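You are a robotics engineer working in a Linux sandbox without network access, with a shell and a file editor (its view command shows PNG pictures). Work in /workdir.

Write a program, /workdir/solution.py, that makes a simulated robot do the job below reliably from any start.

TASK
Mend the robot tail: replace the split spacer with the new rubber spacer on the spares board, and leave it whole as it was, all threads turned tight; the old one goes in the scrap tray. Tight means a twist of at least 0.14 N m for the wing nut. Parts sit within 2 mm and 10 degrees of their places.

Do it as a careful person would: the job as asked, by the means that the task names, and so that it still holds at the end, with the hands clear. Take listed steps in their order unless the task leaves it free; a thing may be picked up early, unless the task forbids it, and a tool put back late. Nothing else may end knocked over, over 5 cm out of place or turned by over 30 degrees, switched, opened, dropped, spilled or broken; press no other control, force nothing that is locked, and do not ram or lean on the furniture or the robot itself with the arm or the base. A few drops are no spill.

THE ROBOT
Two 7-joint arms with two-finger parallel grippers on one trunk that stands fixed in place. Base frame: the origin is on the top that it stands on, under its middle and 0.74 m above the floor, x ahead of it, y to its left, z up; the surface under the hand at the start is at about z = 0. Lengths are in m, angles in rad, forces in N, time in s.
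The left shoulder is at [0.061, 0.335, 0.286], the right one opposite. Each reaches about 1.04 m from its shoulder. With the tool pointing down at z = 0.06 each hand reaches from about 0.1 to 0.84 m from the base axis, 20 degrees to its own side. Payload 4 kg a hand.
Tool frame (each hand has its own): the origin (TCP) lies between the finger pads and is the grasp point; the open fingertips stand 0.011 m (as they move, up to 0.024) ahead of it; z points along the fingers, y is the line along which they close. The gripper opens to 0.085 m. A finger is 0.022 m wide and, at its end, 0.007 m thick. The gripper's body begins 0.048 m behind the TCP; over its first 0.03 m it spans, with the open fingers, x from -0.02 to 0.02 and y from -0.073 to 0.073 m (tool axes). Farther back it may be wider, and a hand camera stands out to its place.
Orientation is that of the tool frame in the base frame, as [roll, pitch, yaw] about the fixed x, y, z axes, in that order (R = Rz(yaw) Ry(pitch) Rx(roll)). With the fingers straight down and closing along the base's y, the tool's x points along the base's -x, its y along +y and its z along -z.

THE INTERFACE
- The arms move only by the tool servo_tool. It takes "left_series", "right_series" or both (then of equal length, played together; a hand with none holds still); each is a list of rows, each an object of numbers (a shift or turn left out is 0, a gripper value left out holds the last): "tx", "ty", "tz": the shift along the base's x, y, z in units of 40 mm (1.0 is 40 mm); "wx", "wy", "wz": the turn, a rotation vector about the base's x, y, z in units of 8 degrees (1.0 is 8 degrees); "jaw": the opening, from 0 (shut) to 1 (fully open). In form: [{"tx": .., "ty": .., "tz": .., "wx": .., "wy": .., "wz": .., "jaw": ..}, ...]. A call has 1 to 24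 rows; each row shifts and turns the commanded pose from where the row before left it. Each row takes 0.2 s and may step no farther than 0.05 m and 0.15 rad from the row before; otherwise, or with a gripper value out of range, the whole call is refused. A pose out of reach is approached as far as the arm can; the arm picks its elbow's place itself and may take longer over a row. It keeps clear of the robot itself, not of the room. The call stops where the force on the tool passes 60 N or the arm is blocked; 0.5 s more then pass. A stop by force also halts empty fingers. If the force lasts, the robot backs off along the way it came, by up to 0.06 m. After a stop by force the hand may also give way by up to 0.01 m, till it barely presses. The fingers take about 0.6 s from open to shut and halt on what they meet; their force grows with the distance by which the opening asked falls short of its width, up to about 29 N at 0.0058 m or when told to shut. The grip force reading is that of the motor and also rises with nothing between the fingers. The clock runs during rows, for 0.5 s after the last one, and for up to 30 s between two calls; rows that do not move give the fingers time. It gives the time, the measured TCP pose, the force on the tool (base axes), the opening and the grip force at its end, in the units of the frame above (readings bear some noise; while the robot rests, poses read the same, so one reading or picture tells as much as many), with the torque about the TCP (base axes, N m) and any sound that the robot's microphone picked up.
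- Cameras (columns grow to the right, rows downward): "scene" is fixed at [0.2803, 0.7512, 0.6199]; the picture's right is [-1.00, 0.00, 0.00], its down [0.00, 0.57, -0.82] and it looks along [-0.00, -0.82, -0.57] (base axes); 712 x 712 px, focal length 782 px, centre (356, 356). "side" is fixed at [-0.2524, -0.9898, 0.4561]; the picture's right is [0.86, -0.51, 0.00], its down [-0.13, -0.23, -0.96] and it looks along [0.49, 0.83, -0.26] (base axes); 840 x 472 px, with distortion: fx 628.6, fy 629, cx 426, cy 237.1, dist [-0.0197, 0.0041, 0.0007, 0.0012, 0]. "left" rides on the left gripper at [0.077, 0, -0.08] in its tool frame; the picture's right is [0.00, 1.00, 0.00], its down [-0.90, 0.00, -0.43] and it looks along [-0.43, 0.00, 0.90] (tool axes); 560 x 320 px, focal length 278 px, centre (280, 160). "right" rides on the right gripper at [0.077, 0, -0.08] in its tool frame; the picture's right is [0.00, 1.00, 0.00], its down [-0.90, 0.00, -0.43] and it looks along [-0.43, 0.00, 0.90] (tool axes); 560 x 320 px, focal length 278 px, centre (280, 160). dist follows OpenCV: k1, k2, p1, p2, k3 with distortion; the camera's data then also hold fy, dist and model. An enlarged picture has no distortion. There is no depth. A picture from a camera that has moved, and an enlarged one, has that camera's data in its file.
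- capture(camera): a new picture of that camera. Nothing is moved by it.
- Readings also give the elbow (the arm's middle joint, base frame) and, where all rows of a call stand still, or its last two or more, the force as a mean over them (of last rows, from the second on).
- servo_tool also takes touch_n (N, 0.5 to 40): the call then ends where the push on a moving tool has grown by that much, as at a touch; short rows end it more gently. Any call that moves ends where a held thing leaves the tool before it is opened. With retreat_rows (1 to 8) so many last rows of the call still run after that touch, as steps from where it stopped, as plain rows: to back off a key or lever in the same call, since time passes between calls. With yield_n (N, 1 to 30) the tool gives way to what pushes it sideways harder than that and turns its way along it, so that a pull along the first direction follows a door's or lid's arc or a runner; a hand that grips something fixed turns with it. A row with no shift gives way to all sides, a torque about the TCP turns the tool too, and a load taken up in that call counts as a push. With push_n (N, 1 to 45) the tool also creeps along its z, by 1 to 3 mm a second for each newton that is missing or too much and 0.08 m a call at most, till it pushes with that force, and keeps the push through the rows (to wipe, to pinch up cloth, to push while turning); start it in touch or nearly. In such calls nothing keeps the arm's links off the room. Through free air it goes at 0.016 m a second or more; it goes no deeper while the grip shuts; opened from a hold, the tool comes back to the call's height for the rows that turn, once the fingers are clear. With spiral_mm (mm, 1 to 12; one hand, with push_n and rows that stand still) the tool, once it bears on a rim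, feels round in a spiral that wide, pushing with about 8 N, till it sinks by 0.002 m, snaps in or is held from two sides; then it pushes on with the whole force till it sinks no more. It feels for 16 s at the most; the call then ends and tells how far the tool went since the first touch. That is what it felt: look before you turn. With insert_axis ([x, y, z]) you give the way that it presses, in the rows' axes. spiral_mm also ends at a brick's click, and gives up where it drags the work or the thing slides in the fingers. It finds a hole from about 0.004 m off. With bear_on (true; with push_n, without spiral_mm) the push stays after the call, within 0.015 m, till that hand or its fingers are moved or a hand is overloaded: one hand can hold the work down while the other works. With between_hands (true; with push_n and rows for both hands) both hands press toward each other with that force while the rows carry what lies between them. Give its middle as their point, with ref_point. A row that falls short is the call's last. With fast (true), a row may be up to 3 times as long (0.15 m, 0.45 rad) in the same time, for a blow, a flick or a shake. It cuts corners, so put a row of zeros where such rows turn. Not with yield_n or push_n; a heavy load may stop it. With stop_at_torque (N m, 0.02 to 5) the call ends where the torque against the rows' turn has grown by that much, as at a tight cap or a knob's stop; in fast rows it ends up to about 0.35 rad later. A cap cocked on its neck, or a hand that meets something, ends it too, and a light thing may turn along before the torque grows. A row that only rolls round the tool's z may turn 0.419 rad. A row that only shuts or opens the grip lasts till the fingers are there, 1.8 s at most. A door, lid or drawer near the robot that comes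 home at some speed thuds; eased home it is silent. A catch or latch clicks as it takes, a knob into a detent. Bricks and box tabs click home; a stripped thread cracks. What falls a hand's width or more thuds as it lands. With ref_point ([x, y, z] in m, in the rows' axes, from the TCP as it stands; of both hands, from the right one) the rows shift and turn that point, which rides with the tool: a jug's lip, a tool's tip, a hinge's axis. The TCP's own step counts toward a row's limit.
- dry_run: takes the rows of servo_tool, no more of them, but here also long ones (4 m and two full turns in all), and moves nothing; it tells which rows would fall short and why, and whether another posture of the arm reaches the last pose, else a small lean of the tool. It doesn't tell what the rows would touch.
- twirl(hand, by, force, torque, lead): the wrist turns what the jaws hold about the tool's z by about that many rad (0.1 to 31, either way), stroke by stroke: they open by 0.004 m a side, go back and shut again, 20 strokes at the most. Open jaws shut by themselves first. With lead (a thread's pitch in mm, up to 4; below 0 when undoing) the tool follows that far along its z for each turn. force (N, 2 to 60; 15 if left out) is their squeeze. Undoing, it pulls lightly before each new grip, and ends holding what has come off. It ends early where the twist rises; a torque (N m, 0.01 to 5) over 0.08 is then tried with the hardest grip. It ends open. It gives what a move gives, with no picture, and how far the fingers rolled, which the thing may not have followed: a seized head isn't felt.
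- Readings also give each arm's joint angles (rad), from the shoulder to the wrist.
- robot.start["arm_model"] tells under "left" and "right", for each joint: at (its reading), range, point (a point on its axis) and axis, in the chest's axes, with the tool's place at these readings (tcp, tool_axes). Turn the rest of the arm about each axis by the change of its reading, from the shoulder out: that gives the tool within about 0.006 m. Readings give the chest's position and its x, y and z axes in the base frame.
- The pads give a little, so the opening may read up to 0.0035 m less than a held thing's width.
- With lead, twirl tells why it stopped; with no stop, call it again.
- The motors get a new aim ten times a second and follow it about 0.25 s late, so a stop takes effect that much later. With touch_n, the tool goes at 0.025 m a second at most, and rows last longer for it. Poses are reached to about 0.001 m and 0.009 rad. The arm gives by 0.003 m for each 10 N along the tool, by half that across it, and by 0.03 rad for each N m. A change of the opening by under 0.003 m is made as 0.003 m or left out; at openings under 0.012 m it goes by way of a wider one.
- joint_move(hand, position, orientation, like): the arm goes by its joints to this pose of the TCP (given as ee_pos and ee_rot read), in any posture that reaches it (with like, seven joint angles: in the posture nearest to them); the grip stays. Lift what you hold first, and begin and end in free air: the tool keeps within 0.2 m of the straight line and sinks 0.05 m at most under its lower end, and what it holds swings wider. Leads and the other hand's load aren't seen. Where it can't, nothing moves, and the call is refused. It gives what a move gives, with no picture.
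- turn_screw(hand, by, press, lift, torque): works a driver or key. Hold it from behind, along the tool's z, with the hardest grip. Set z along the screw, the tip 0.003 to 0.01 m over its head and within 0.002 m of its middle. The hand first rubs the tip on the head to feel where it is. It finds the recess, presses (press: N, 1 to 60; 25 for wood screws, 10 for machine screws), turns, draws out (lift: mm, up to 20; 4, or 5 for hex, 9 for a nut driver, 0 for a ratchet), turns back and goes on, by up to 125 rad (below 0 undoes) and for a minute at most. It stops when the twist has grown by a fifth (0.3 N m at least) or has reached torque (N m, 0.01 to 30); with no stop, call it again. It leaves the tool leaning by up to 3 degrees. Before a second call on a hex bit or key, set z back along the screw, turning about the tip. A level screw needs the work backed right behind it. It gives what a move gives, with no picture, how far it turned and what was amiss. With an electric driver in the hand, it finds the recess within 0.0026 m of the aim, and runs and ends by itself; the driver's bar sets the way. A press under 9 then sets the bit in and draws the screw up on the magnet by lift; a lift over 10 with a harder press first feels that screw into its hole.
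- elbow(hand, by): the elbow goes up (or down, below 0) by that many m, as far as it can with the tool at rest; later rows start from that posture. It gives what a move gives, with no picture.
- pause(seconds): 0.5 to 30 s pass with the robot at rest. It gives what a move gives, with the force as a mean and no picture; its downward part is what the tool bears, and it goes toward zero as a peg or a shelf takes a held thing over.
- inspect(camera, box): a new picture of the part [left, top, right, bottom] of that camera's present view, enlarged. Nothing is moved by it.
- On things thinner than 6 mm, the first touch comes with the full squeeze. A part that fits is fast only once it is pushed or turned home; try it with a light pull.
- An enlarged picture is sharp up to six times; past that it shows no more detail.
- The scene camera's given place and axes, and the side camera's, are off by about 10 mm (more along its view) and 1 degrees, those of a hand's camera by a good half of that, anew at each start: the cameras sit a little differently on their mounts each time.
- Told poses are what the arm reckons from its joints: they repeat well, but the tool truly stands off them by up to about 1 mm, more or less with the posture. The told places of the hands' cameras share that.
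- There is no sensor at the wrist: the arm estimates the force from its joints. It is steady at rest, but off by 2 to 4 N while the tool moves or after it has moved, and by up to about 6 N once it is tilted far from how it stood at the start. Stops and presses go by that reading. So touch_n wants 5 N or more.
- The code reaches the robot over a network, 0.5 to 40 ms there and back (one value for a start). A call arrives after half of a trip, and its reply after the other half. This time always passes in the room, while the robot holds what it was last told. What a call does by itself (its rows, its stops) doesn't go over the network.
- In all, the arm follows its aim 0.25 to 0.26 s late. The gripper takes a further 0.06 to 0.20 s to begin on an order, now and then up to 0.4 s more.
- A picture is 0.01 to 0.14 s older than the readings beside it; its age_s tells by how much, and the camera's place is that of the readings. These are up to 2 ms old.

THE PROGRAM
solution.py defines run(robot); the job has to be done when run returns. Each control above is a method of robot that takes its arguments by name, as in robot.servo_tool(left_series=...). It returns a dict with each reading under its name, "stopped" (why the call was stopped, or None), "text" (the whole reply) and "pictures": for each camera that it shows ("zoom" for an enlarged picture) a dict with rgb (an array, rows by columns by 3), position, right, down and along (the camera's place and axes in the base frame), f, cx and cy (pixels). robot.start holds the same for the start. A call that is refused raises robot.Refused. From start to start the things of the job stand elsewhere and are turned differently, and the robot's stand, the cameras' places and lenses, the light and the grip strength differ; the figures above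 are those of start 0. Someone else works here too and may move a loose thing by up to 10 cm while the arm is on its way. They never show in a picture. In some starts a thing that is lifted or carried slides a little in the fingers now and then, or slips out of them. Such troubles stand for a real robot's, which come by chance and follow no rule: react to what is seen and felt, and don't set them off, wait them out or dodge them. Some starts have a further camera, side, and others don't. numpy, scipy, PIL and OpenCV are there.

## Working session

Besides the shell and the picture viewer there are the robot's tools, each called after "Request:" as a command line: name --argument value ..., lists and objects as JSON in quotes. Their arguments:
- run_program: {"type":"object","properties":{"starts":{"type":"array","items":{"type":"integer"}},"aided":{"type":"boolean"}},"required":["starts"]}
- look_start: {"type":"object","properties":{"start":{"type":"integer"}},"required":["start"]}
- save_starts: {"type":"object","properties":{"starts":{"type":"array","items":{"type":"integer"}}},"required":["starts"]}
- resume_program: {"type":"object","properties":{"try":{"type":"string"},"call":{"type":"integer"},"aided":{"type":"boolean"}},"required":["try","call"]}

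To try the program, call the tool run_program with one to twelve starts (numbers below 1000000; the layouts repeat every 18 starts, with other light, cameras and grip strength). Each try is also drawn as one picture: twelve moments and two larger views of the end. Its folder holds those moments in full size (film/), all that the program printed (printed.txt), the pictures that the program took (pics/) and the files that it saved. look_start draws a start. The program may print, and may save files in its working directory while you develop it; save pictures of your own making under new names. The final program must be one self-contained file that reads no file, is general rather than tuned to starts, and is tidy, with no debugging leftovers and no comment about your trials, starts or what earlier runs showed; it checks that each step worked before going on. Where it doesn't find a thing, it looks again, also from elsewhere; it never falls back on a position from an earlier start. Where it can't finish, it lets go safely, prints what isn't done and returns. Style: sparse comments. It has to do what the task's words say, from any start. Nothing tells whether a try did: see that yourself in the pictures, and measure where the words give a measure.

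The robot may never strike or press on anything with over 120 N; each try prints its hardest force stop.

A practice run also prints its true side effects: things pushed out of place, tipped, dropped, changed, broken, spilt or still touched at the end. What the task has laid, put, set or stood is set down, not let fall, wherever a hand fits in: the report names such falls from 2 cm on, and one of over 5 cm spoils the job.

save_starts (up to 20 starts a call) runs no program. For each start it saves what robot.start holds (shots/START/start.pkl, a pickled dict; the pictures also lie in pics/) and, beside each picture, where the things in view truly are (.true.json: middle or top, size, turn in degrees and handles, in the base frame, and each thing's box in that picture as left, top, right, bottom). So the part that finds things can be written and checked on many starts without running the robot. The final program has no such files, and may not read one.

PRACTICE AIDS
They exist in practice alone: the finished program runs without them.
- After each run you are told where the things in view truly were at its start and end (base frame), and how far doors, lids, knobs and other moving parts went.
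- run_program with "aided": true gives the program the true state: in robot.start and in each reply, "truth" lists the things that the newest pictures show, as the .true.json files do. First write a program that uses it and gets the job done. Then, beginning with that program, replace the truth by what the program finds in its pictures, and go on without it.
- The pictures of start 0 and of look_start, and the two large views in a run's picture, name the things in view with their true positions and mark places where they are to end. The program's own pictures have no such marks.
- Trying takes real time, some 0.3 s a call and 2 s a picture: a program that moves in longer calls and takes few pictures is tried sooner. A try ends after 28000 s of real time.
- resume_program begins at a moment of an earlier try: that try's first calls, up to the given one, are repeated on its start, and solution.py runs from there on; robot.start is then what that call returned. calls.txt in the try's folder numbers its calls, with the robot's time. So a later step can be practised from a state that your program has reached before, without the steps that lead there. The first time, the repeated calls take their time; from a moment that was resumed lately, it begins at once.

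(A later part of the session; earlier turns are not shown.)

View /workdir/runs/022_start101/film.png

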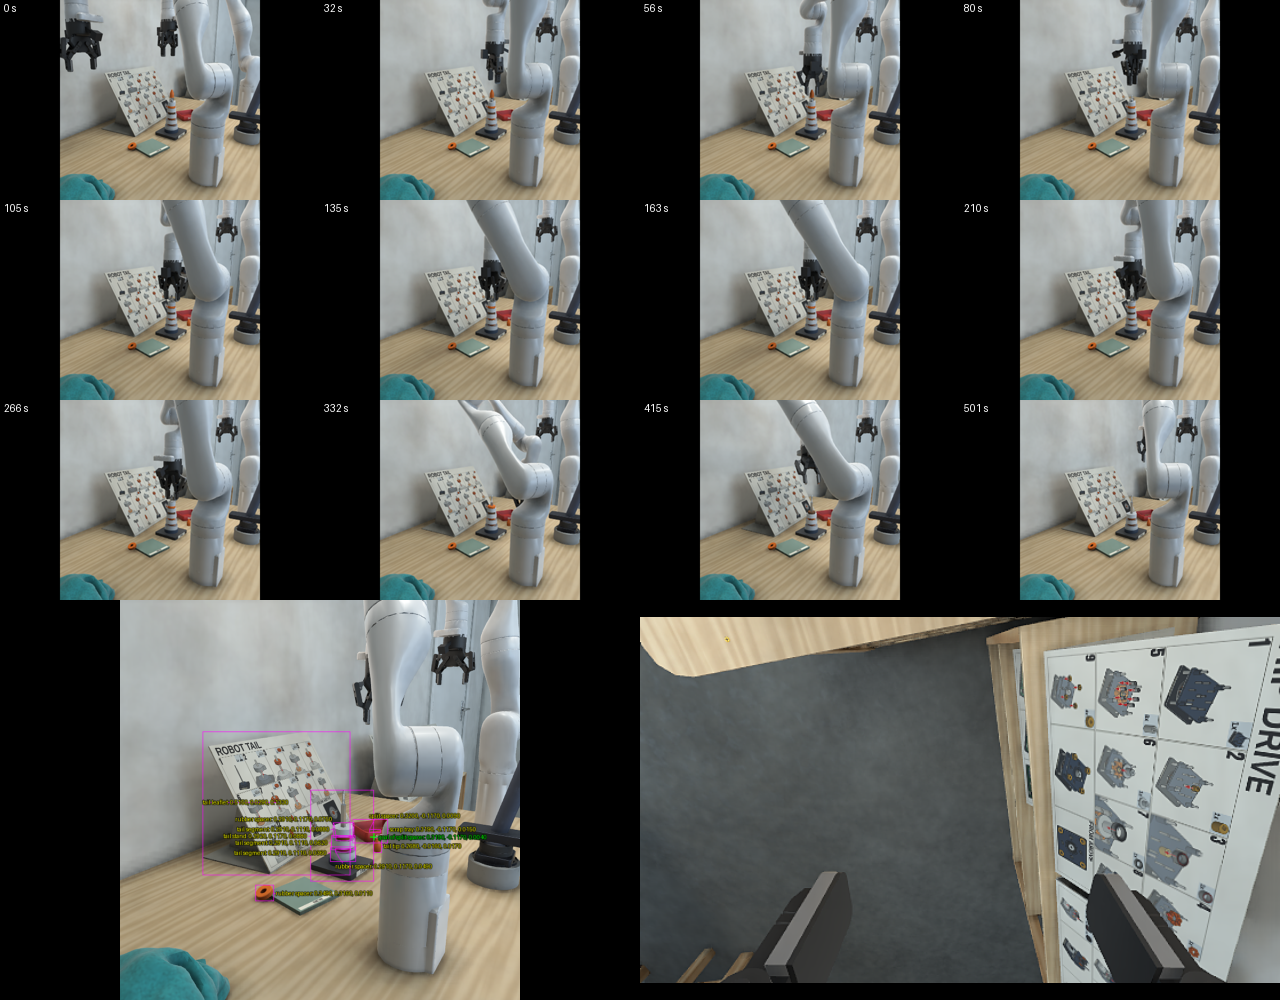

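```bash
cd /workdir && wc -l dev/*.py && sed -n 1,420p dev/ctl.py
```

```text
   196 dev/aid1.py
   176 dev/aid2.py
    66 dev/base.py
     8 dev/build.py
  1140 dev/ctl.py
    10 dev/ed.py
    87 dev/hooks.py
    13 dev/lg.py
    16 dev/lm.py
    17 dev/mont.py
    48 dev/t1.py
     8 dev/t10.py
    21 dev/t11.py
    49 dev/t12.py
    21 dev/t2.py
    31 dev/t3.py
    54 dev/t4.py
    27 dev/t5.py
    19 dev/t6.py
    30 dev/t7.py
    14 dev/t8.py
    15 dev/t9.py
   319 dev/vis.py
  2385 total
# ---------------------------------------------------------------- arm

DOWN = np.diag([-1.0, 1.0, -1.0])
UPPER_ARM, FOREARM, WRIST = 0.421, 0.314, 0.31


class Mishap(Exception):
    """A step went wrong in a way that a fresh look may mend."""


class NoRoom(Mishap):
    """None of the hand's poses for a step is clear and in reach."""


def hand_pose(p, twist, pitch=0.0):
    return pose(p, rot(Z * twist) @ rot(Y * pitch) @ DOWN)


def raised(T, dz):
    return pose(Z * dz) @ T


def at_height(T, z):
    return raised(T, z - T[2, 3])


def swing_twist(T):
    axis = np.cross(-Z, T[:3, 2])
    swing = axis * np.arctan2(norm(axis), -T[2, 2]) / (norm(axis) + 1e-12)
    return swing, yaw_of(rot(-swing) @ T[:3, :3] @ DOWN)


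class Arm:
    def __init__(self, robot, side):
        self.robot, self.side = robot, side
        self.shoulder = np.add(robot.start['chest position'], robot.start['arm_model'][side]['point'][1])
        self.read(robot.start)
        self.aim = self.T

    def read(self, reply):
        value = lambda name: reply[self.side + '_' + name]
        self.T = pose(value('ee_pos'), Rotation.from_euler('xyz', value('ee_rot')).as_matrix())
        self.force, self.torque = np.array(value('contact_force')), value('moment')[2]
        self.width, self.squeeze, self.roll = value('grip_width'), value('finger_force'), value('joint angles')[6]
        self.text = reply['text']
        self.time = reply['time_s']  #DEV

    def easy_twist(self, T):
        """The twist at which the wrist's roll is in the middle of its range."""
        wrist = apply(T, -WRIST * Z) - self.shoulder
        return np.arctan2(wrist[1], wrist[0]) + PI

    def twist(self, T):
        middle = self.easy_twist(T)
        return middle + wrap(swing_twist(T)[1] - middle)

    def strain(self, T):
        """How awkward a pose is for the arm; infinite where it is out of reach."""
        wrist = apply(T, -WRIST * Z) - self.shoulder
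        d, roll = norm(wrist), self.twist(T) - self.easy_twist(T)
        if not 0.255 < d < 0.715 or abs(roll) > 2.55:
            return np.inf
        side = np.cross(Z, wrist) / norm(wrist[:2])
        elbow = rot(-side * np.arccos((UPPER_ARM ** 2 + d * d - FOREARM ** 2) / (2 * UPPER_ARM * d))) @ wrist * UPPER_ARM / d
        bend = np.arctan2(np.cross(wrist - elbow, T[:3, 2]) @ side, (wrist - elbow) @ T[:3, 2])
        cramped = max(0, 0.3 - d) * 10 + max(0, d - 0.67) * 10 + max(0, 0.25 - bend) + max(0, bend - 1.7) * 4
        return 0.3 * (roll / 2) ** 4 + 2 * (T[:3, 2] @ side) ** 2 + cramped

    def between(self, start, goal, step, turn):
        (s0, t0), (s1, t1) = swing_twist(start), swing_twist(goal)
        by = wrap(t1 - t0)
        if abs(by) > 0.5 and self.side == 'left':
            by = self.twist(goal) - self.twist(start)
        shift = goal[:3, 3] - start[:3, 3]
        n = int(np.ceil(max(norm(shift) / step, (norm(s1 - s0) + abs(by)) / turn)))
        share = np.cumsum(np.r_[0.5, np.ones(n - 1), 0.5, 0.15] if n > 1 else [0.7, 0.3])
        return [pose(start[:3, 3] + f * shift, rot(s0 + f * (s1 - s0)) @ rot(Z * (t0 + f * by)) @ DOWN) for f in share / share[-1]]

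    def rows(self, poses):
        T, rows = self.aim, []
        for goal in poses:
            shift, turn = np.round(goal[:3, 3] - T[:3, 3], 4), np.round(rotvec(goal[:3, :3] @ T[:3, :3].T), 3)
            T = pose(T[:3, 3] + shift, rot(turn) @ T[:3, :3])
            rows.append(dict(zip(('tx', 'ty', 'tz', 'wx', 'wy', 'wz'), np.r_[shift / 0.04, turn / np.radians(8)].tolist())))
        return {self.side + '_series': rows}, T

    def can_reach(self, *goals):
        poses = [T for a, b in zip((self.aim,) + goals, goals) for T in self.between(a, b, 0.3, 0.9)]
        return len(poses) <= 24 and 'fall short' not in self.robot.dry_run(**self.rows(poses)[0])['text']

    def push(self, goal, step=0.04, turn=0.143, **options):
        """Go toward the goal; False if a touch ended the move."""
        poses = self.between(self.aim, goal, step, turn)
        for i in range(0, len(poses), 24):
            rows, end = self.rows(poses[i:i + 24])
            reply = self.robot.servo_tool(**rows, **options)
            self.read(reply)
            self.aim = self.T if reply['stopped'] else end
            if reply['stopped']:
                if 'as was asked' not in reply['stopped']:
                    raise Mishap(reply['stopped'])
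                return False
        return True

    def move(self, goal, **pace):
        """A move through free air."""
        self.push(goal, **pace)
        error = self.T[:3, 3] - goal[:3, 3]
        if norm(error) > 0.005 or norm(rotvec(self.T[:3, :3] @ goal[:3, :3].T)) > 0.04:
            self.aim = self.T
            raise Mishap('the hand fell short of its goal')
        self.aim = pose(0.4 * error) @ self.aim

    def settle(self, goal, **pace):
        """A move through free air that ends within a third of a millimetre sideways."""
        self.move(goal, **pace)
        for _ in range(2):
            if norm(self.T[:2, 3] - goal[:2, 3]) > 0.35 * MM:
                self.aim = pose(self.T[:3, 3], self.aim[:3, :3])
                self.push(goal)

    def feel(self, z, force=7, step=0.005, slack=2 * MM):
        """Go straight up or down to z; stops at a touch that lasts. Tells how far it fell short."""
        while True:
            before = self.T[2, 3]
            arrived = self.push(at_height(self.aim, z), step=step, touch_n=force)
            short = abs(self.T[2, 3] - z)
            if arrived or short < slack or abs(self.T[2, 3] - before) < 1.5 * MM:
                return short

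    def jaws(self, width):
        self.read(self.robot.servo_tool(**{self.side + '_series': [{'jaw': float(min(width / 0.085, 1))}]}))


def finger_points(width):
    y, tips = width / 2, reach_of(width)
    ends = [(x, y + d, tips) for x in (-0.011, 0, 0.011) for d in (0, 0.007)]
    flank = ((0.018, 0.014), (0.028, 0.03), (0.036, 0.045), (0, 0.045))
    return np.array(ends + [(x, y + d, tips - back) for x in (-0.014, 0.014) for d, back in flank])


def hand_points(width):
    """Points on the hand's outside, in its own frame; all but the fingertips with some margin."""
    half = list(finger_points(width))
    half += [(x, d, -0.043) for x in (-0.027, 0.027) for d in (0, 0.04, 0.078)]
    half += [(x, d, -0.05) for x in (0.05, 0.07, 0.09, 0.11) for d in (0, 0.018, 0.035)]
    half += [(0.06 * np.cos(a), 0.06 * np.sin(a), z) for a in np.arange(5) * PI / 4 for z in np.linspace(-0.09, -0.33, 7)]
    return np.vstack([half, np.multiply(half, [1, -1, 1])])


# ---------------------------------------------------------------- table

WOOD, BOARD, TRAY, GREY, ORANGE, OTHER, UNSEEN = range(7)
TINTS = np.array([(0, 0), (-0.27, -0.11), (0.75, -0.17), (-0.13, -0.22), (0.52, 0.58)])
CELL = 0.004
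GRID = np.stack(np.meshgrid(np.arange(-0.04, 0.8, CELL), np.arange(-0.64, 0.72, CELL), [0.0], indexing='ij'), -1)[:, :, 0]


def tint(rgb):
    logs = np.log(rgb + 8)
    return logs[..., :2] - logs[..., 1:]


def morph(mask, how, size):
    return cv2.morphologyEx(np.uint8(mask), how, cv2.getStructuringElement(cv2.MORPH_ELLIPSE, (size, size))) > 0


def blobs(mask, least):
    count, labels, stats, _ = cv2.connectedComponentsWithStats(np.uint8(mask))
    order = sorted(range(1, count), key=lambda i: -stats[i, cv2.CC_STAT_AREA])
    return [labels == i for i in order if stats[i, cv2.CC_STAT_AREA] >= least]


def hull(points, shape):
    mask = np.zeros(shape, np.uint8)
    cv2.fillConvexPoly(mask, cv2.convexHull(np.int32(np.clip(points, -4000, 4000))), 1)
    return mask > 0


def depth_in(mask):
    return cv2.distanceTransform(np.uint8(mask), cv2.DIST_L2, 5) * CELL


def distance_to(p):
    return norm(GRID[..., :2] - p[:2], axis=-1)


class Table:
    """What lies where on the table top, judged by colour against the bare wood."""

    def __init__(self, views):
        near = GRID[(abs(GRID[..., 0] - 0.24) < 0.12) & (abs(GRID[..., 1]) < 0.4)][::3]
        wood = np.vstack([view.colour(near) for view in views])
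        self.tint, self.light = np.median(tint(wood), 0), np.median(wood.mean(1))
        self.label = np.full(GRID.shape[:2], UNSEEN)
        self.tall = np.zeros(GRID.shape[:2], bool)

    def classify(self, rgb):
        gap = norm((tint(rgb) - self.tint)[..., None, :] - TINTS, axis=-1)
        label = gap.argmin(-1)
        return np.where(gap.min(-1) < np.array([0.13, 0.12, 0.45, 0.2, 0.4])[label], label, OTHER)

    def labels(self, view, known=()):
        """The picture's colour classes, with the fingers and the known things blanked."""
        label = self.classify(cv2.GaussianBlur(view.rgb, (0, 0), 0.8))
        hidden = np.zeros(label.shape, bool)
        for points in [apply(view.hand, finger_points(view.width) * (1, side, 1)) for side in (-1, 1)] + list(known):
            hidden |= hull(view.project(points), label.shape)
        return np.where(morph(hidden, cv2.MORPH_DILATE, 11), UNSEEN, label)

    def note(self, view, known, lasting=False):
        uv = view.project(GRID)
        col, row = np.int32(np.clip(uv + 0.5, 0, view.size - 1)).transpose(2, 0, 1)
        label = np.where(view.inside(uv), self.labels(view, known)[row, col], UNSEEN)
        self.label = np.where(label == UNSEEN, self.label, label)
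        if lasting:
            for blob in blobs(morph((label != WOOD) & (label != UNSEEN) & (label != TRAY), cv2.MORPH_OPEN, 5), 0.02 / CELL ** 2):
                self.tall |= morph(blob, cv2.MORPH_CLOSE, 13)

    def outline(self, label):
        found = blobs(morph(morph((self.label == label) & ~self.tall, cv2.MORPH_OPEN, 3), cv2.MORPH_CLOSE, 5), 0.002 / CELL ** 2)
        return morph(hull(np.argwhere(found[0])[:, ::-1], self.tall.shape), cv2.MORPH_DILATE, 3) if found else np.zeros_like(self.tall)

    def heights(self):
        board, tray = self.outline(BOARD), self.outline(TRAY)
        strange = (self.label != WOOD) & ((self.label != UNSEEN) | (GRID[..., 0] > 0.5))
        strange = morph(strange & ~morph(board, cv2.MORPH_DILATE, 9) & ~tray, cv2.MORPH_OPEN, 3) | self.tall
        return np.maximum(np.maximum(0.008 * board, 0.032 * tray), strange * np.minimum(0.02 + 2 * depth_in(strange), 0.28))

    def room(self):
        """How far each place is from anything but bare wood."""
        return np.minimum(depth_in(~morph(self.label != WOOD, cv2.MORPH_OPEN, 2)), depth_in(~self.tall) - 0.025)

    def stand_place(self, views):
        """Where a grey column stands on a dark plate amid the wood."""
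        places = GRID[::2, ::2].reshape(-1, 1, 3)
        circle = np.array([(np.cos(a), np.sin(a), 0) for a in np.arange(16) * PI / 8])
        score = 0
        for view in views:
            label = self.labels(view)
            dark = (label == GREY) & (view.rgb.mean(2) < 0.72 * self.light)
            for mask, points in ((dark, 0.046 * circle + 0.014 * Z), (label == WOOD, 0.085 * circle),
                                 ((label == GREY) & ~dark, np.outer(np.linspace(0.04, 0.11, 6), Z))):
                score = score + view.sample(np.float32(mask), view.project(places + points))[..., 0].mean(1)
        return places[score.argmax(), 0]


# ---------------------------------------------------------------- the tail

ROD_TOP, THREAD_START, PITCH, FREE_TURNS, HUB, TIGHT = 0.177, 0.155, 0.001, 7, 0.014, 0.14
ROD, PLATE, SPACER, TIP = rod_shape(), plate_shape(), spacer_shape(), tip_shape()
SQUEEZED = {SPACER: [SPACER, spacer_shape((1.02, 0.96, 1))], TIP: [tip_shape((1, 0.98, 1))]}
FINS = fins_shape([(28, 28), (25, 54), (22, 80)])
TAIL_PROFILE = [(0.047, 0.07), (0.042, 0.125), (0.035, 0.167), (0.014, 0.203)]
TURNS = np.arange(-12, 12) * PI / 12


class Part:
    def __init__(self, name, shape, width, seat, orange=False, period=None, tips=2.5 * MM, pitch=0.0, leans=()):
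        self.name, self.shape, self.width, self.seat, self.orange = name, shape, width, seat, orange
        self.period, self.tips, self.pitch, self.leans = period, tips, pitch, leans
        self.pose, self.on_tail = None, False

    @property
    def middle(self):
        return apply(self.pose, self.shape.middle)

    @property
    def stands(self):
        return self.pose[2, 2] > 0.7

    def points(self, T=None):
        return apply(self.pose if T is None else T, self.shape.marks[::5, :3] * MM)

    def leeway(self, sigma):
        return np.multiply(sigma, [1, 1, 1, 1, 1, 1 if self.period else 1e-3])

    def grip(self, turn, pitch=0.0, tips=None):
        """The hand's pose in the part's frame, with the lowest corner of the pads at the height tips."""
        x = -0.012 * pitch
        height = (self.tips if tips is None else tips) + (0.011 - abs(x)) * abs(np.sin(pitch))
        return hand_pose(Z * height, turn, pitch) @ pose((-x, 0, -reach_of(self.width)))

    def grips(self):
        """Ways to take it, each with its cost."""
        if not self.stands:
            return self.side_grips()
        turns = [(0, turn) for turn in TURNS]
        if self.period == PI:
            turns = [(0, -PI / 2), (0, PI / 2)]
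        elif self.period:
            turns = [(2 * abs(d), turn + d) for turn in (0, PI) for d in (-0.5, 0, 0.5)]
        if self.on_tail:
            return [(cost + 0.2 * (pitch < 0), self.grip(turn, pitch)) for cost, turn in turns for pitch in {self.pitch, -self.pitch}]
        weight = 12 if self.period else 2
        return [(cost + weight * abs(abs(pitch) - self.pitch) + 0.2 * (pitch < 0) + 300 * more, self.grip(turn, pitch, self.tips + more))
                for cost, turn in turns for pitch in np.arange(-3, 4) * 0.25 for more in (0, 1.5 * MM, 3 * MM)]

    def side_grips(self):
        """Ways to take it where it lies on its side: aslant to stand it up, or else just to lay it better."""
        axis, ground = self.pose[:3, 2], apply(self.pose, self.shape.marks[:, :3] * MM)[:, 2].min()
        askew = abs(axis[2]) + (abs(self.pose[2, 0]) if self.period else 0)
        ways = [(40 * askew + cost, 0.013, turn, pitch) for cost, turn, pitch in ((0, PI, -0.56), (0.5, 0, 1.0))]
        ways += [(7 + 3 * abs(pitch * np.cos(turn) + 0.7 * axis[2]), 0.009, turn, pitch) for turn in (0, PI) for pitch in np.arange(-3, 4) * 0.25]
        frame = lambda along: inv(self.pose) @ upright(apply(self.pose, Z * along), ground, np.arctan2(axis[1], axis[0]))
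        return [(cost + 300 * tips, frame(along) @ self.grip(turn, pitch, tips)) for cost, along, turn, pitch in ways for tips in (MM, 2 * MM, 3.5 * MM)]

    def on_side(self, dip=0.0, roll=0.0):
        """Its pose when it lies at the origin with its axis along x."""
        T = pose(R=rot(Y * (PI / 2 + dip)) @ rot(Z * (PI / 2 * bool(self.period) + roll))) @ pose(-self.shape.middle)
        return raised(T, -apply(T, self.shape.marks[:, :3] * MM)[:, 2].min())

    def rests(self, xy):
        """Ways in which it may lie near xy."""
        yaws = np.arange(0, self.period, PI / 12) if self.period else [0.0]
        poses = [upright(xy, z, yaw) for z in (0, 0.008, 0.014) for yaw in yaws]
        if self.shape is SPACER:
            poses += [upright(xy, 0.011, yaw) @ pose(R=rot(Y * 0.43)) @ pose(-self.shape.middle) for yaw in TURNS[::2]]
        return poses + [upright(xy, z, yaw) @ self.on_side(*lean) for lean in self.leans for z in (0, 0.011) for yaw in TURNS]


class Job:
    def __init__(self, robot):
        self.robot = robot
        self.arm, self.other_arm = Arm(robot, 'left'), Arm(robot, 'right')
        self.troubles = (Mishap, robot.Refused, ValueError, cv2.error)
        self.mount = CAMERA
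        self.stand = self.table = self.tray = self.held = self.in_hand = None
        self.tip = Part('tip', TIP, 0.018, 0.167, orange=True, tips=3 * MM, leans=[(0, 0)])
        self.nut = Part('wing nut', nut_shape(), 0.034, 0.149, period=PI, leans=[(0, -0.25), (0, 0), (0, 0.25), (0.7, 0)])
        self.upper = Part('top segment', segment_shape(16), 0.032, 0.131, period=2 * PI, tips=3.5 * MM)
        self.spacer = Part('top spacer', SPACER, 0.033, 0.121, orange=True, tips=2 * MM)
        self.lower = Part('second segment', segment_shape(19), 0.038, 0.105, period=2 * PI, tips=5.5 * MM)
        self.split = Part('split spacer', SPACER, 0.033, 0.096, tips=1.5 * MM, pitch=0.5)
        self.new = Part('new spacer', SPACER, 0.033, 0.096, orange=True)
        self.stack = [self.tip, self.nut, self.upper, self.spacer, self.lower]
        self.parts = self.stack + [self.split, self.new]

    # ------------------------------------------------------------ getting about

    def loose_parts(self, but=None):
        return [p for p in self.parts if p.pose is not None and not p.on_tail and p not in (self.held, but)]

    def terrain(self, target=None, tail=True, slim=1.0):
        """The height of everything that the hand must keep over, except the part that it is after."""
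        H = self.table.heights()
        if self.tray is not None:
            H[(abs(apply(inv(self.tray), GRID)[..., :2]) < (0.049, 0.039)).all(-1)] = 0
        if target is not None and not target.on_tail:
            H[(distance_to(target.middle) < target.shape.radius + 0.012) & (H > 0.009) & ~self.table.outline(TRAY)] = 0
        for part in self.loose_parts(target):
            footprint = hull((part.points()[:, 1::-1] - GRID[0, 0, 1::-1]) / CELL + 0.5, H.shape)
            H = np.maximum(H, morph(footprint, cv2.MORPH_DILATE, 3) * part.points()[:, 2].max())
        if tail:
            local = apply(inv(self.stand), GRID)
            H = np.maximum(H, 0.014 * (abs(local).max(-1) < 0.055))
            girth = np.where((local[..., 0] > 0) & (abs(local[..., 1]) < 0.012), 1, slim)
            for radius, height in TAIL_PROFILE:
                H = np.maximum(H, height * (norm(local, axis=-1) < radius * girth))
        return H

    def clearance(self, T, H, points):
        P = apply(T, points)
        i, j = np.clip(np.int32((P[:, :2] - GRID[0, 0, :2]) / CELL + 0.5), 0, np.array(H.shape) - 1).T
        return (P[:, 2] - H[i, j]).min()

    def choose(self, options, H, width):
        """The cheapest of the (cost, hand pose) options that is clear and in reach."""
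        points = np.vstack([hand_points(width), hand_points(width + 0.014)])
        ranked = sorted(((cost + self.arm.strain(T), T) for cost, T in options), key=lambda o: o[0])
        clear = (T for cost, T in ranked if cost < np.inf and T[2, 2] < -0.5 and self.clearance(T, H, points) > 0.5 * MM)
        for _, T in zip(range(25), clear):
            high = max(T[2, 3], self.arm.aim[2, 3], 0.22)
            if self.arm.can_reach(at_height(self.arm.aim, high), at_height(T, high), T):
                return T
        raise NoRoom('no clear pose is in reach')

    def travel(self, goal):
        """Up, across and down to a pose in free air."""
        arm, H = self.arm, self.terrain()
        points = hand_points(arm.width)
        if self.held:
            points = np.vstack([points, self.held.points(self.in_hand)])
        way = arm.between(at_height(arm.aim, 0), at_height(goal, 0), 0.008, 0.1)
        high = max([0.012 - self.clearance(T, H, points) for T in way] + [arm.aim[2, 3], goal[2, 3]])
        while high < 0.26 and min(norm(apply(raised(T, high), -WRIST * Z) - arm.shoulder) for T in way) < 0.26:
            high += 0.02
        if high > arm.aim[2, 3] + 0.003:
            arm.move(at_height(arm.aim, high), step=0.03)
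        arm.move(at_height(goal, high), step=0.025 if self.held else 0.04)
        if high > goal[2, 3] + 0.001:
            arm.move(goal, step=0.025)

    def rise(self, z):
        """Go up to this height, with the hand set upright on the way."""
        aim = self.arm.aim
        if aim[2, 3] < 0.24:
            self.arm.move(at_height(aim, 0.24), step=0.03)
        self.arm.move(hand_pose(np.r_[aim[:2, 3], z], swing_twist(aim)[1]))

    def hover(self, p, z):
        """Point the hand at a place on the table from about this far, from straight above if it can."""
        now, options = self.arm.twist(self.arm.aim), []
        for twist, pitch, more in product(TURNS, (0, 0.3, 0.6), (0, 0.05, 0.1, 0.15, 0.2)):
            T = hand_pose((p[0], p[1], 0), twist, pitch) @ pose(-Z * (z + more))
            sight = apply(inv(self.stand), np.linspace(p, (T @ self.mount)[:3, 3], 20))
            hidden = ((norm(sight[:, :2], axis=1) < 0.04) & (sight[:, 2] < 0.17)).sum()
            options.append((0.1 * abs(self.arm.twist(T) - now) + 5 * more + 2 * pitch + hidden * (hidden < 8), T))
        self.travel(self.choose(options, self.terrain() + 0.02, self.arm.width))

    # ------------------------------------------------------------ looking

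    def picture(self, points=None, margin=0.012):
        """The hand camera's whole view, or the part of it round these points."""
        if points is None:
            picture = self.robot.capture(camera='left')['pictures']['left']
        else:
            whole = View(self.robot.start['pictures']['left'], np.zeros(3), self.mount, 0)
            whole.hand = self.arm.T
            whole.set_mount(self.mount)
```

```bash
cd /workdir && sed -n 420,780p dev/ctl.py
```

```text
            whole.set_mount(self.mount)
            uv, aspect = whole.project(points), whole.size / whole.size[1]
            half = (np.ptp(uv, axis=0) / 2 / aspect).max() + margin * whole.f / norm(points.mean(0) - whole.eye)
            half = aspect * np.clip(half, whole.size[1] / 10, whole.size[1] / 2)
            centre = np.clip((uv.min(0) + uv.max(0)) / 2, half, whole.size - half)
            picture = self.robot.inspect(camera='left', box=np.int32(np.r_[centre - half, centre + half]).tolist())['pictures']['zoom']
        return View(picture, self.arm.T[:3, 3], self.mount, self.arm.width)

    def known_things(self, view, but=None):
        things = [part.points() for part in self.loose_parts(but)]
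        if self.held:
            things.append(self.held.points(view.hand @ self.in_hand))
        things.append(apply(self.stand, PLATE.marks[:, :3] * MM * 1.1))
        for radius, height in TAIL_PROFILE:
            things.append(apply(self.stand, np.vstack([ring(radius - 0.004, z, 0.01)[:, :3] for z in (0, height)])))
        return things

    def map_table(self):
        view = self.picture()
        self.table.note(view, self.known_things(view))
        return view

    def survey(self):
        views = []
        for y in (0.12, -0.16):
            self.rise(0.4)
            self.arm.move(hand_pose((0.22, y, 0.4), 0.1))
            views.append(self.picture())
        return views

    def move_stand(self, T):
        for part in self.parts:
            if part.on_tail:
                part.pose = T @ inv(self.stand) @ part.pose
        self.stand = T

    def occluders(self, view):
        return [(self.held.shape, view.hand @ self.in_hand)] if self.held else []

    def fit_plate(self, view, T, yaws, span):
        guesses = [T @ upright((0, 0), 0, yaw) for yaw in yaws]
        score, T = locate(view, PLATE, guesses, span, (0.01, 0.01, 3e-4, 1e-4, 1e-4, 0.1), self.occluders(view))
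        return score, upright(T[:2, 3], 0, yaw_of(T))

    def fin_side(self, views, T):
        """The stand's pose turned by quarters till its x axis points along the fins."""
        quarters = [T @ upright((0, 0), 0, k * PI / 2) for k in range(4)]
        return max(quarters, key=lambda Q: sum(slide(view, FINS, Q, 0.002, self.occluders(view))[0] for view in views))

    def rough_stand(self, views):
        place = upright(self.table.stand_place(views))
        return max((self.fit_plate(view, place, np.arange(9) * PI / 18, 0.035) for view in views), key=lambda fit: fit[0])[1]

    def calibrate(self, stand):
        """Find the tail and the camera's true mount together, from five sides."""
        middle = self.arm.easy_twist(hand_pose(stand[:3, 3], 0))
        yaws, seen = np.arange(9) * PI / 18, []
        for turn, aside, z in ((-PI / 2, 0.05, 0.3), (-PI / 2, 0, 0.245), (0, 0, 0.245), (PI / 2, 0, 0.245), (PI / 2, -0.05, 0.3)):
            goal = hand_pose(stand[:3, 3] + Z * z, middle + turn) @ pose(Y * aside)
            if not seen:
                self.arm.move(at_height(goal, 0.36))
            self.arm.move(goal)
            view = self.picture(apply(stand, np.vstack([PLATE.marks[:, :3] * MM, Z * 0.205])), 0.02)
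            plate_score, stand = locate(view, PLATE, [stand @ upright((0, 0), 0, yaw) for yaw in yaws], 0.025, (0.01, 0.01, 0.005, 0.01, 0.01, 0.1))
            tip_score, tip = locate(view, self.tip.shape, [raised(stand, self.tip.seat)], 0.015, (0.01, 0.01, 0.005, 0.01, 0.01, 1e-4))
            note('cal', plate_score, tip_score, stand[:3, 3], tip[:3, 3]); sketch(view, 'cal', (PLATE, stand), (self.tip.shape, tip))  #DEV
            if min(plate_score, tip_score) < 0.45:
                raise Mishap('the tail is not where it seemed')
            seen.append((view, matches(view, PLATE, stand, 2.5), matches(view, self.tip.shape, tip, 2.5)))
            stand, yaws = upright(stand[:2, 3], 0, yaw_of(stand)), [0]
        sigma = np.array([0.005] * 3 + [0.01] * 3 + [0.01, 0.01, 0.05, 0.001, 0.001])

        def errors(x):
            d = x * sigma
            T, result = stand @ upright(d[6:8], 0, d[8]), []
            for view, plate, tip in seen:
                view.set_mount(nudged(CAMERA, d[:6]))
                result += [misfit(view, T @ upright(d[9:]), plate), misfit(view, raised(T, self.tip.seat), tip)]
            return result

        weight = 0.3 * np.concatenate([found[3] for _, *both in seen for found in both])
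        x = solve(lambda x: np.concatenate(errors(x)), np.zeros(11), weight, (100, 30, 10, 5, 3, 2, 2))
        note('mount', x * sigma * 1000, np.array([np.median(abs(e)) for e in errors(x)]))  #DEV
        if max(np.median(abs(e)) for e in errors(x)) > 2.5:
            raise Mishap('the tail moved while it was measured')
        d = x * sigma
        self.mount = nudged(CAMERA, d[:6])
        self.stand = self.fin_side([view for view, _, _ in seen], stand @ upright(d[6:8], 0, d[8]))

    def see_stand(self):
        """Measure the stand from over it; look for it afresh if it has been moved."""
        for _ in range(3):
            view = self.picture(apply(self.stand, PLATE.marks[:, :3] * MM), 0.025)
            score, T = self.fit_plate(view, self.stand, (-0.2, 0, 0.2), 0.02)
            note('stand', score, T[:2, 3] - self.stand[:2, 3], np.degrees(yaw_of(T))); sketch(view, 'stand', (PLATE, T))  #DEV
            if score > 0.5:
                return self.move_stand(T)
            back = self.arm.aim
            views = self.survey()
            place = self.rough_stand(views)[:3, 3]
            self.arm.move(hand_pose(place + 0.3 * Z, self.arm.easy_twist(hand_pose(place, 0))))
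            view = self.picture(apply(upright(place), PLATE.marks[:, :3] * MM), 0.035)
            score, T = self.fit_plate(view, upright(place), np.arange(9) * PI / 18, 0.025)
            if score > 0.5:
                self.move_stand(self.fin_side(views + [view], T))
                for view in views:
                    self.table.note(view, self.known_things(view))
                raise Mishap('the tail has been moved')
            self.travel(back)
        raise Mishap('the tail is not to be seen')

    def see_rod(self):
        self.see_stand()
        view = self.picture(apply(self.stand, [Z * 0.16, Z * ROD_TOP]))
        score, T = locate(view, ROD, [self.stand], 0.002, (0.002, 0.002, 1e-5, 1e-5, 1e-5, 1e-4), self.occluders(view))
        note('rod', score, T[:2, 3] - self.stand[:2, 3]); sketch(view, 'rod', (ROD, T))  #DEV
        if score > 0.4 and norm(T[:2, 3] - self.stand[:2, 3]) < 0.002:
            self.move_stand(upright(T[:2, 3], 0, yaw_of(self.stand)))

    def looks_right(self, view, part, score, T, others=()):
        """Whether a fit has the part's outline and colour."""
        inside = hull(view.project(part.points(T)), view.rgb.shape[:2])
        orange = (self.table.classify(view.rgb[inside][::7]) == ORANGE).mean() if inside.any() else 0.0
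        good = score > (0.36 if part is self.nut else 0.45) and (orange > 0.25) == part.orange
        note('fit', part.name, good, score, orange, T[:3, 3], np.degrees(T[:2, 2]), np.degrees(yaw_of(T)), truth(part, T)); sketch(view, part.name, (part.shape, T, others))  #DEV
        return good

    def fit(self, view, part, guesses, span, sigma, others=()):
        """The part's best fit in a picture, or None."""
        score, T = locate(view, part.shape, guesses, span, part.leeway(sigma), others, keep=min(6, 2 + len(guesses) // 4))
        return T if self.looks_right(view, part, score, T, others) else None

    def see(self, part):
        """Measure a part where it is believed to be; False if it isn't there."""
        view = self.picture(part.points(), 0.016)
        if part.on_tail:
            T = self.fit(view, part, [part.pose], 0.008, (0.005, 0.005, 0.001, 0.02, 0.02, 0.2), [(ROD, self.stand)])
            if T is None or abs(T[2, 3] - part.pose[2, 3]) > 0.004:
                return False
            self.move_stand(pose(np.r_[T[:2, 3] - self.stand[:2, 3], 0]) @ self.stand)
        else:
            T = self.fit(view, part, [part.pose], 0.012, (0.005, 0.005, 0.002, 0.05, 0.05, 0.2))
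        if T is not None:
            part.pose = self.levelled(part, T)
        return T is not None

    def levelled(self, part, T):
        """A pose that is level within the measuring error, made exactly so."""
        if T[2, 2] < np.cos(0.09):
            return T
        middle = apply(T, part.shape.middle)
        return upright(middle, middle[2] - part.shape.middle[2], yaw_of(T))

    def see_hold(self):
        """Measure how the held part sits in the fingers."""
        part = self.held
        view = self.picture(part.points(self.arm.T @ self.in_hand), 0.014)
        was = view.hand @ self.in_hand
        pads = view.hand @ pose(Z * 0.018)
        slid = [pads @ pose(R=rot(Y * a)) @ inv(pads) @ raised(was, dz) for a in np.arange(-3, 4) * 0.17 for dz in (-0.004, 0, 0.005)]
        fits = []
        for shape in SQUEEZED.get(part.shape, [part.shape]):
            score, T = locate(view, shape, [was], 0.003, part.leeway((0.004, 0.004, 1e-4, 0.005, 0.005, 0.15)))
            fits.append((score + 0.05, T))
            fits.append(locate(view, shape, slid, 0.008, part.leeway((0.004, 0.004, 0.003, 0.1, 0.1, 0.2)), keep=5))
        score, T = max(fits, key=lambda fit: fit[0])
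        note('   fits', np.array([f[0] for f in fits]))  #DEV
        if not self.looks_right(view, part, score, T):
            self.unload()
            raise Mishap('the %s was not seen in the fingers' % part.name)
        note('hold', part.name, (inv(view.hand) @ T)[:3, 3] - self.in_hand[:3, 3], np.degrees(rotvec((inv(was) @ T)[:3, :3])))  #DEV
        self.in_hand = inv(view.hand) @ T

    def find_on_rod(self, part):
        if any(p.on_tail and p is not part and p.seat >= part.seat for p in self.parts):
            return False
        self.hover(self.stand[:3, 3], 0.25)
        self.see_stand()
        heights = np.r_[np.arange(part.seat, ROD_TOP, 0.004), ROD_TOP]
        yaws = np.arange(0, part.period, PI / 8) if part.period else [0]
        view = self.picture(np.vstack([part.points(raised(self.stand, z)) for z in heights[[0, -1]]]))
        guesses = [self.stand @ upright((0, 0), z, yaw) for z in heights for yaw in yaws]
        T = self.fit(view, part, guesses, 0.001, (0.001, 0.001, 0.003, 0.05, 0.05, 0.2), [(ROD, self.stand)])
        if T is None or norm(T[:2, 3] - self.stand[:2, 3]) > 0.003 or T[2, 3] < part.seat - 0.003:
            return False
        part.pose, part.on_tail = self.levelled(part, T), True
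        return True

    def candidates(self, view, part):
        """Places of patches in a whole picture that have about the part's colour and size."""
        label = self.table.labels(view, self.known_things(view, part))
        mask = label == ORANGE if part.orange else (label == GREY) | (label == OTHER)
        places = []
        for blob in blobs(morph(morph(mask, cv2.MORPH_CLOSE, 3), cv2.MORPH_OPEN, 2), 8):
            P = view.ground(np.argwhere(blob)[:, ::-1].astype(float), 0.01)
            around = label[morph(blob, cv2.MORPH_DILATE, 15) & ~blob]
            if 0.012 < np.ptp(P, axis=0).max() < 0.08 and np.isin(around, (WOOD, BOARD, TRAY, UNSEEN)).mean() > 0.45:
                places.append(P.mean(0))
        return places

    def find(self, part, views=()):
        """Look for a part: on the rod, round its last place, then all over the table."""
        last = None if part.pose is None else part.middle
        if last is not None and norm(last[:2] - self.stand[:2, 3]) < 0.03 and self.find_on_rod(part):
            return
        part.on_tail, tried = False, []
        tail = self.stand[:3, 3]
        lookouts = [] if last is None else [last]
        lookouts += [tail + d for d in ((0, 0.12, 0), (0, -0.12, 0), (0.1, 0.25, 0), (0.05, -0.28, 0))] + [np.array((0.25, y, 0)) for y in (0.2, -0.1)]
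        for source in list(views) + lookouts:
            if not isinstance(source, View):
                try:
                    self.hover(source, 0.28)
                except Mishap:
                    continue
                source = self.map_table()
            places = self.candidates(source, part)
            note('candidates', np.array(places)); sketch(source, 'seek')  #DEV
            for p in sorted(places, key=lambda p: 0 if last is None else norm(p - last)):
                if any(norm(p - q) < 0.02 for q in tried) or norm(p[:2] - self.arm.shoulder[:2]) > 0.75:
                    continue
                tried.append(p)
                self.hover(p, 0.12)
                view = self.picture(p + np.array([-X, X, -Y, Y]) * 0.025, 0.015)
                T = self.fit(view, part, part.rests(p), 0.018, (0.005, 0.005, 0.003, 0.1, 0.1, 0.2))
                if T is not None:
                    part.pose = self.levelled(part, T)
                    return
        raise Mishap('the %s is not to be found' % part.name)

    def see_tray(self):
        """The middle of the tray's floor, with x along its length."""
        for attempt in range(3):
            cells = GRID[self.table.outline(TRAY)]
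            if len(cells):
                self.hover(cells.mean(0), 0.24)
                view = self.map_table()
                label = self.table.labels(view, self.known_things(view)[-5:])
                for blob in blobs(morph(label == TRAY, cv2.MORPH_CLOSE, 5), 1000)[:1]:
                    rim = view.ground(np.argwhere(blob)[:, ::-1].astype(float), 0.027)
                    centre, size, angle = cv2.minAreaRect(np.float32(rim[:, :2]))
                    note('tray', centre, size, angle); sketch(view, 'tray')  #DEV
                    if min(size) > 0.08 and max(size) > 0.1:
                        return upright(centre, 0.004, np.radians(angle) + PI / 2 * (size[1] > size[0]))
            if attempt or not len(cells):
                for view in self.survey():
                    self.table.note(view, self.known_things(view))
        raise Mishap('the scrap tray is not to be found')

    # ------------------------------------------------------------ taking and setting down

    def seats(self, part):
        """The poses that a part may have on the tail, each with its cost."""
        turns = [0] if part.period == 2 * PI else TURNS
        cost = lambda turn: 2 * abs(wrap(turn, PI / 2)) if part.shape is SPACER else 0.3 * abs(turn) if part.period else 0
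        return [(cost(turn), self.stand @ upright((0, 0), part.seat, turn)) for turn in turns]

    def goals(self, part, place):
        """Some of the poses in which a part may end, to judge its grips by."""
        if place == self.put_on:
            return [T for _, T in self.seats(part)[::3]]
        tray = GRID[self.table.outline(TRAY)]
        return [upright(tray.mean(0), 0, turn) for turn in TURNS[::3]] if place == self.scrap and len(tray) else []

    def approach(self, part, goals=()):
        """Bring the open hand over a part and measure it from there; gives the grip."""
        for _ in range(3):
            later = lambda G: min([self.arm.strain(goal @ G) for goal in goals] + [5]) if goals and part.stands else 0
            options = [(cost + later(G), part.pose @ G) for cost, G in part.grips()]
            T = self.choose(options, self.terrain(part, not part.on_tail), part.width)
            was = part.pose
            self.travel(at_height(T, 0.245) if part.on_tail else raised(T, 0.055))
            self.arm.jaws(part.width + 0.014)
            if not self.see(part):
                self.find(part)
            elif norm(part.pose[:3, 3] - was[:3, 3]) < 0.006 and norm(rotvec((inv(was) @ part.pose)[:3, :3])) < 0.12:
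                return inv(was) @ T
        raise Mishap('the %s does not stay in its place' % part.name)

    def descend(self, T):
        """Lower the open fingers round a part."""
        self.arm.move(at_height(T, self.arm.aim[2, 3]))
        if self.arm.feel(T[2, 3] + 0.008) > 0.003:
            raise Mishap('something is under the fingers')
        self.arm.settle(raised(T, 0.006))
        if self.arm.feel(T[2, 3], step=0.003) > 2.5 * MM:
            raise Mishap('something is under the fingers')

    def holds(self, part):
        return -0.0045 < self.arm.width - part.width < 0.0015 and self.arm.squeeze > 3

    def take(self, part, goals):
        arm = self.arm
        if part is self.nut and part.on_tail:
            self.spin_nut(2 * PI * max(1, round((THREAD_START - part.pose[2, 3]) / PITCH) + 0.3))
        if not part.on_tail and self.table.outline(TRAY)[distance_to(part.middle) < CELL].any():
            self.tray = self.see_tray()
        try:
            grip = self.approach(part, goals)
        except NoRoom:
            if part.on_tail:
                raise
            self.fetch(part)
            grip = self.approach(part, goals)
        self.descend(part.pose @ grip)
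        arm.jaws(part.width - 0.0045 if part.shape is SPACER else 0)
        note('gripped', part.name, arm.width, arm.squeeze, (inv(part.pose @ grip) @ arm.T)[:3, 3], arm.force)  #DEV
        if not self.holds(part):
            raise Mishap('the fingers missed the %s' % part.name)
        if not part.period:
            part.pose = part.pose @ upright((0, 0), 0, np.arctan2(-grip[0, 1], grip[1, 1]))
        self.held, self.in_hand = part, inv(arm.T) @ part.pose
        self.in_hand[1, 3] -= apply(self.in_hand, part.shape.middle)[1]
        if part.on_tail:
            self.draw_off(part)
        else:
            arm.move(raised(arm.aim, 0.04), step=0.012)

    def fetch(self, part):
        """Grab a part anyhow where there is no room for a proper grip, and put it in the open."""
        arm, points, options = self.arm, part.points(), []
        frame, width = upright(part.middle, max(0, points[:, 2].min())), 2 * part.shape.radius
        for turn, pitch, tips, back in product(TURNS, np.arange(-4, 5) * 0.22, (1.5 * MM, 4 * MM), (-0.006, 0, 0.006)):
            T = frame @ part.grip(turn, pitch, tips) @ pose(X * back)
            options.append((2 * abs(pitch) + 300 * tips + 200 * abs(back) + 50 * np.ptp(points @ T[:3, 1]), T))
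        T = self.choose(options, self.terrain(part, slim=0.74), width - 0.008)
        self.travel(raised(T, 0.055))
        arm.jaws(width + 0.006)
        self.descend(T)
        arm.jaws(0)
        note('fetched', part.name, arm.width)  #DEV
        if arm.width < 0.003:
            raise Mishap('the fingers missed the %s' % part.name)
        self.held, self.in_hand = part, inv(arm.T) @ part.pose
        arm.move(raised(arm.aim, 0.04), step=0.012)
        self.unload()
        self.find(part)

    def draw_off(self, part):
        arm, start, load = self.arm, self.arm.aim, self.arm.force[2]
        clear = start[2, 3] + ROD_TOP + 0.012 - part.pose[2, 3]
        if part is self.tip:
            arm.push(raised(start, 0.012), step=0.004)
            free = arm.force[2] > load - 8
        else:
            free = arm.feel(clear, force=8) < 0.004
        note('drawn', free, arm.force, arm.text[-40:])  #DEV
        if not free:
            arm.feel(start[2, 3])
            self.release()
            raise Mishap('the %s sticks on the rod' % part.name)
        part.on_tail = False
        arm.move(at_height(arm.aim, clear + 0.01), step=0.015)

    def release(self, spread=0.014):
        self.held.pose = self.arm.T @ self.in_hand
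        width, self.held = max(self.held.width, self.arm.width), None
        self.arm.jaws(width + spread)

    def set_down(self, place, ground=0.0, spread=0.014):
        """Lower the held part from over its place till the ground bears it, and let go."""
```

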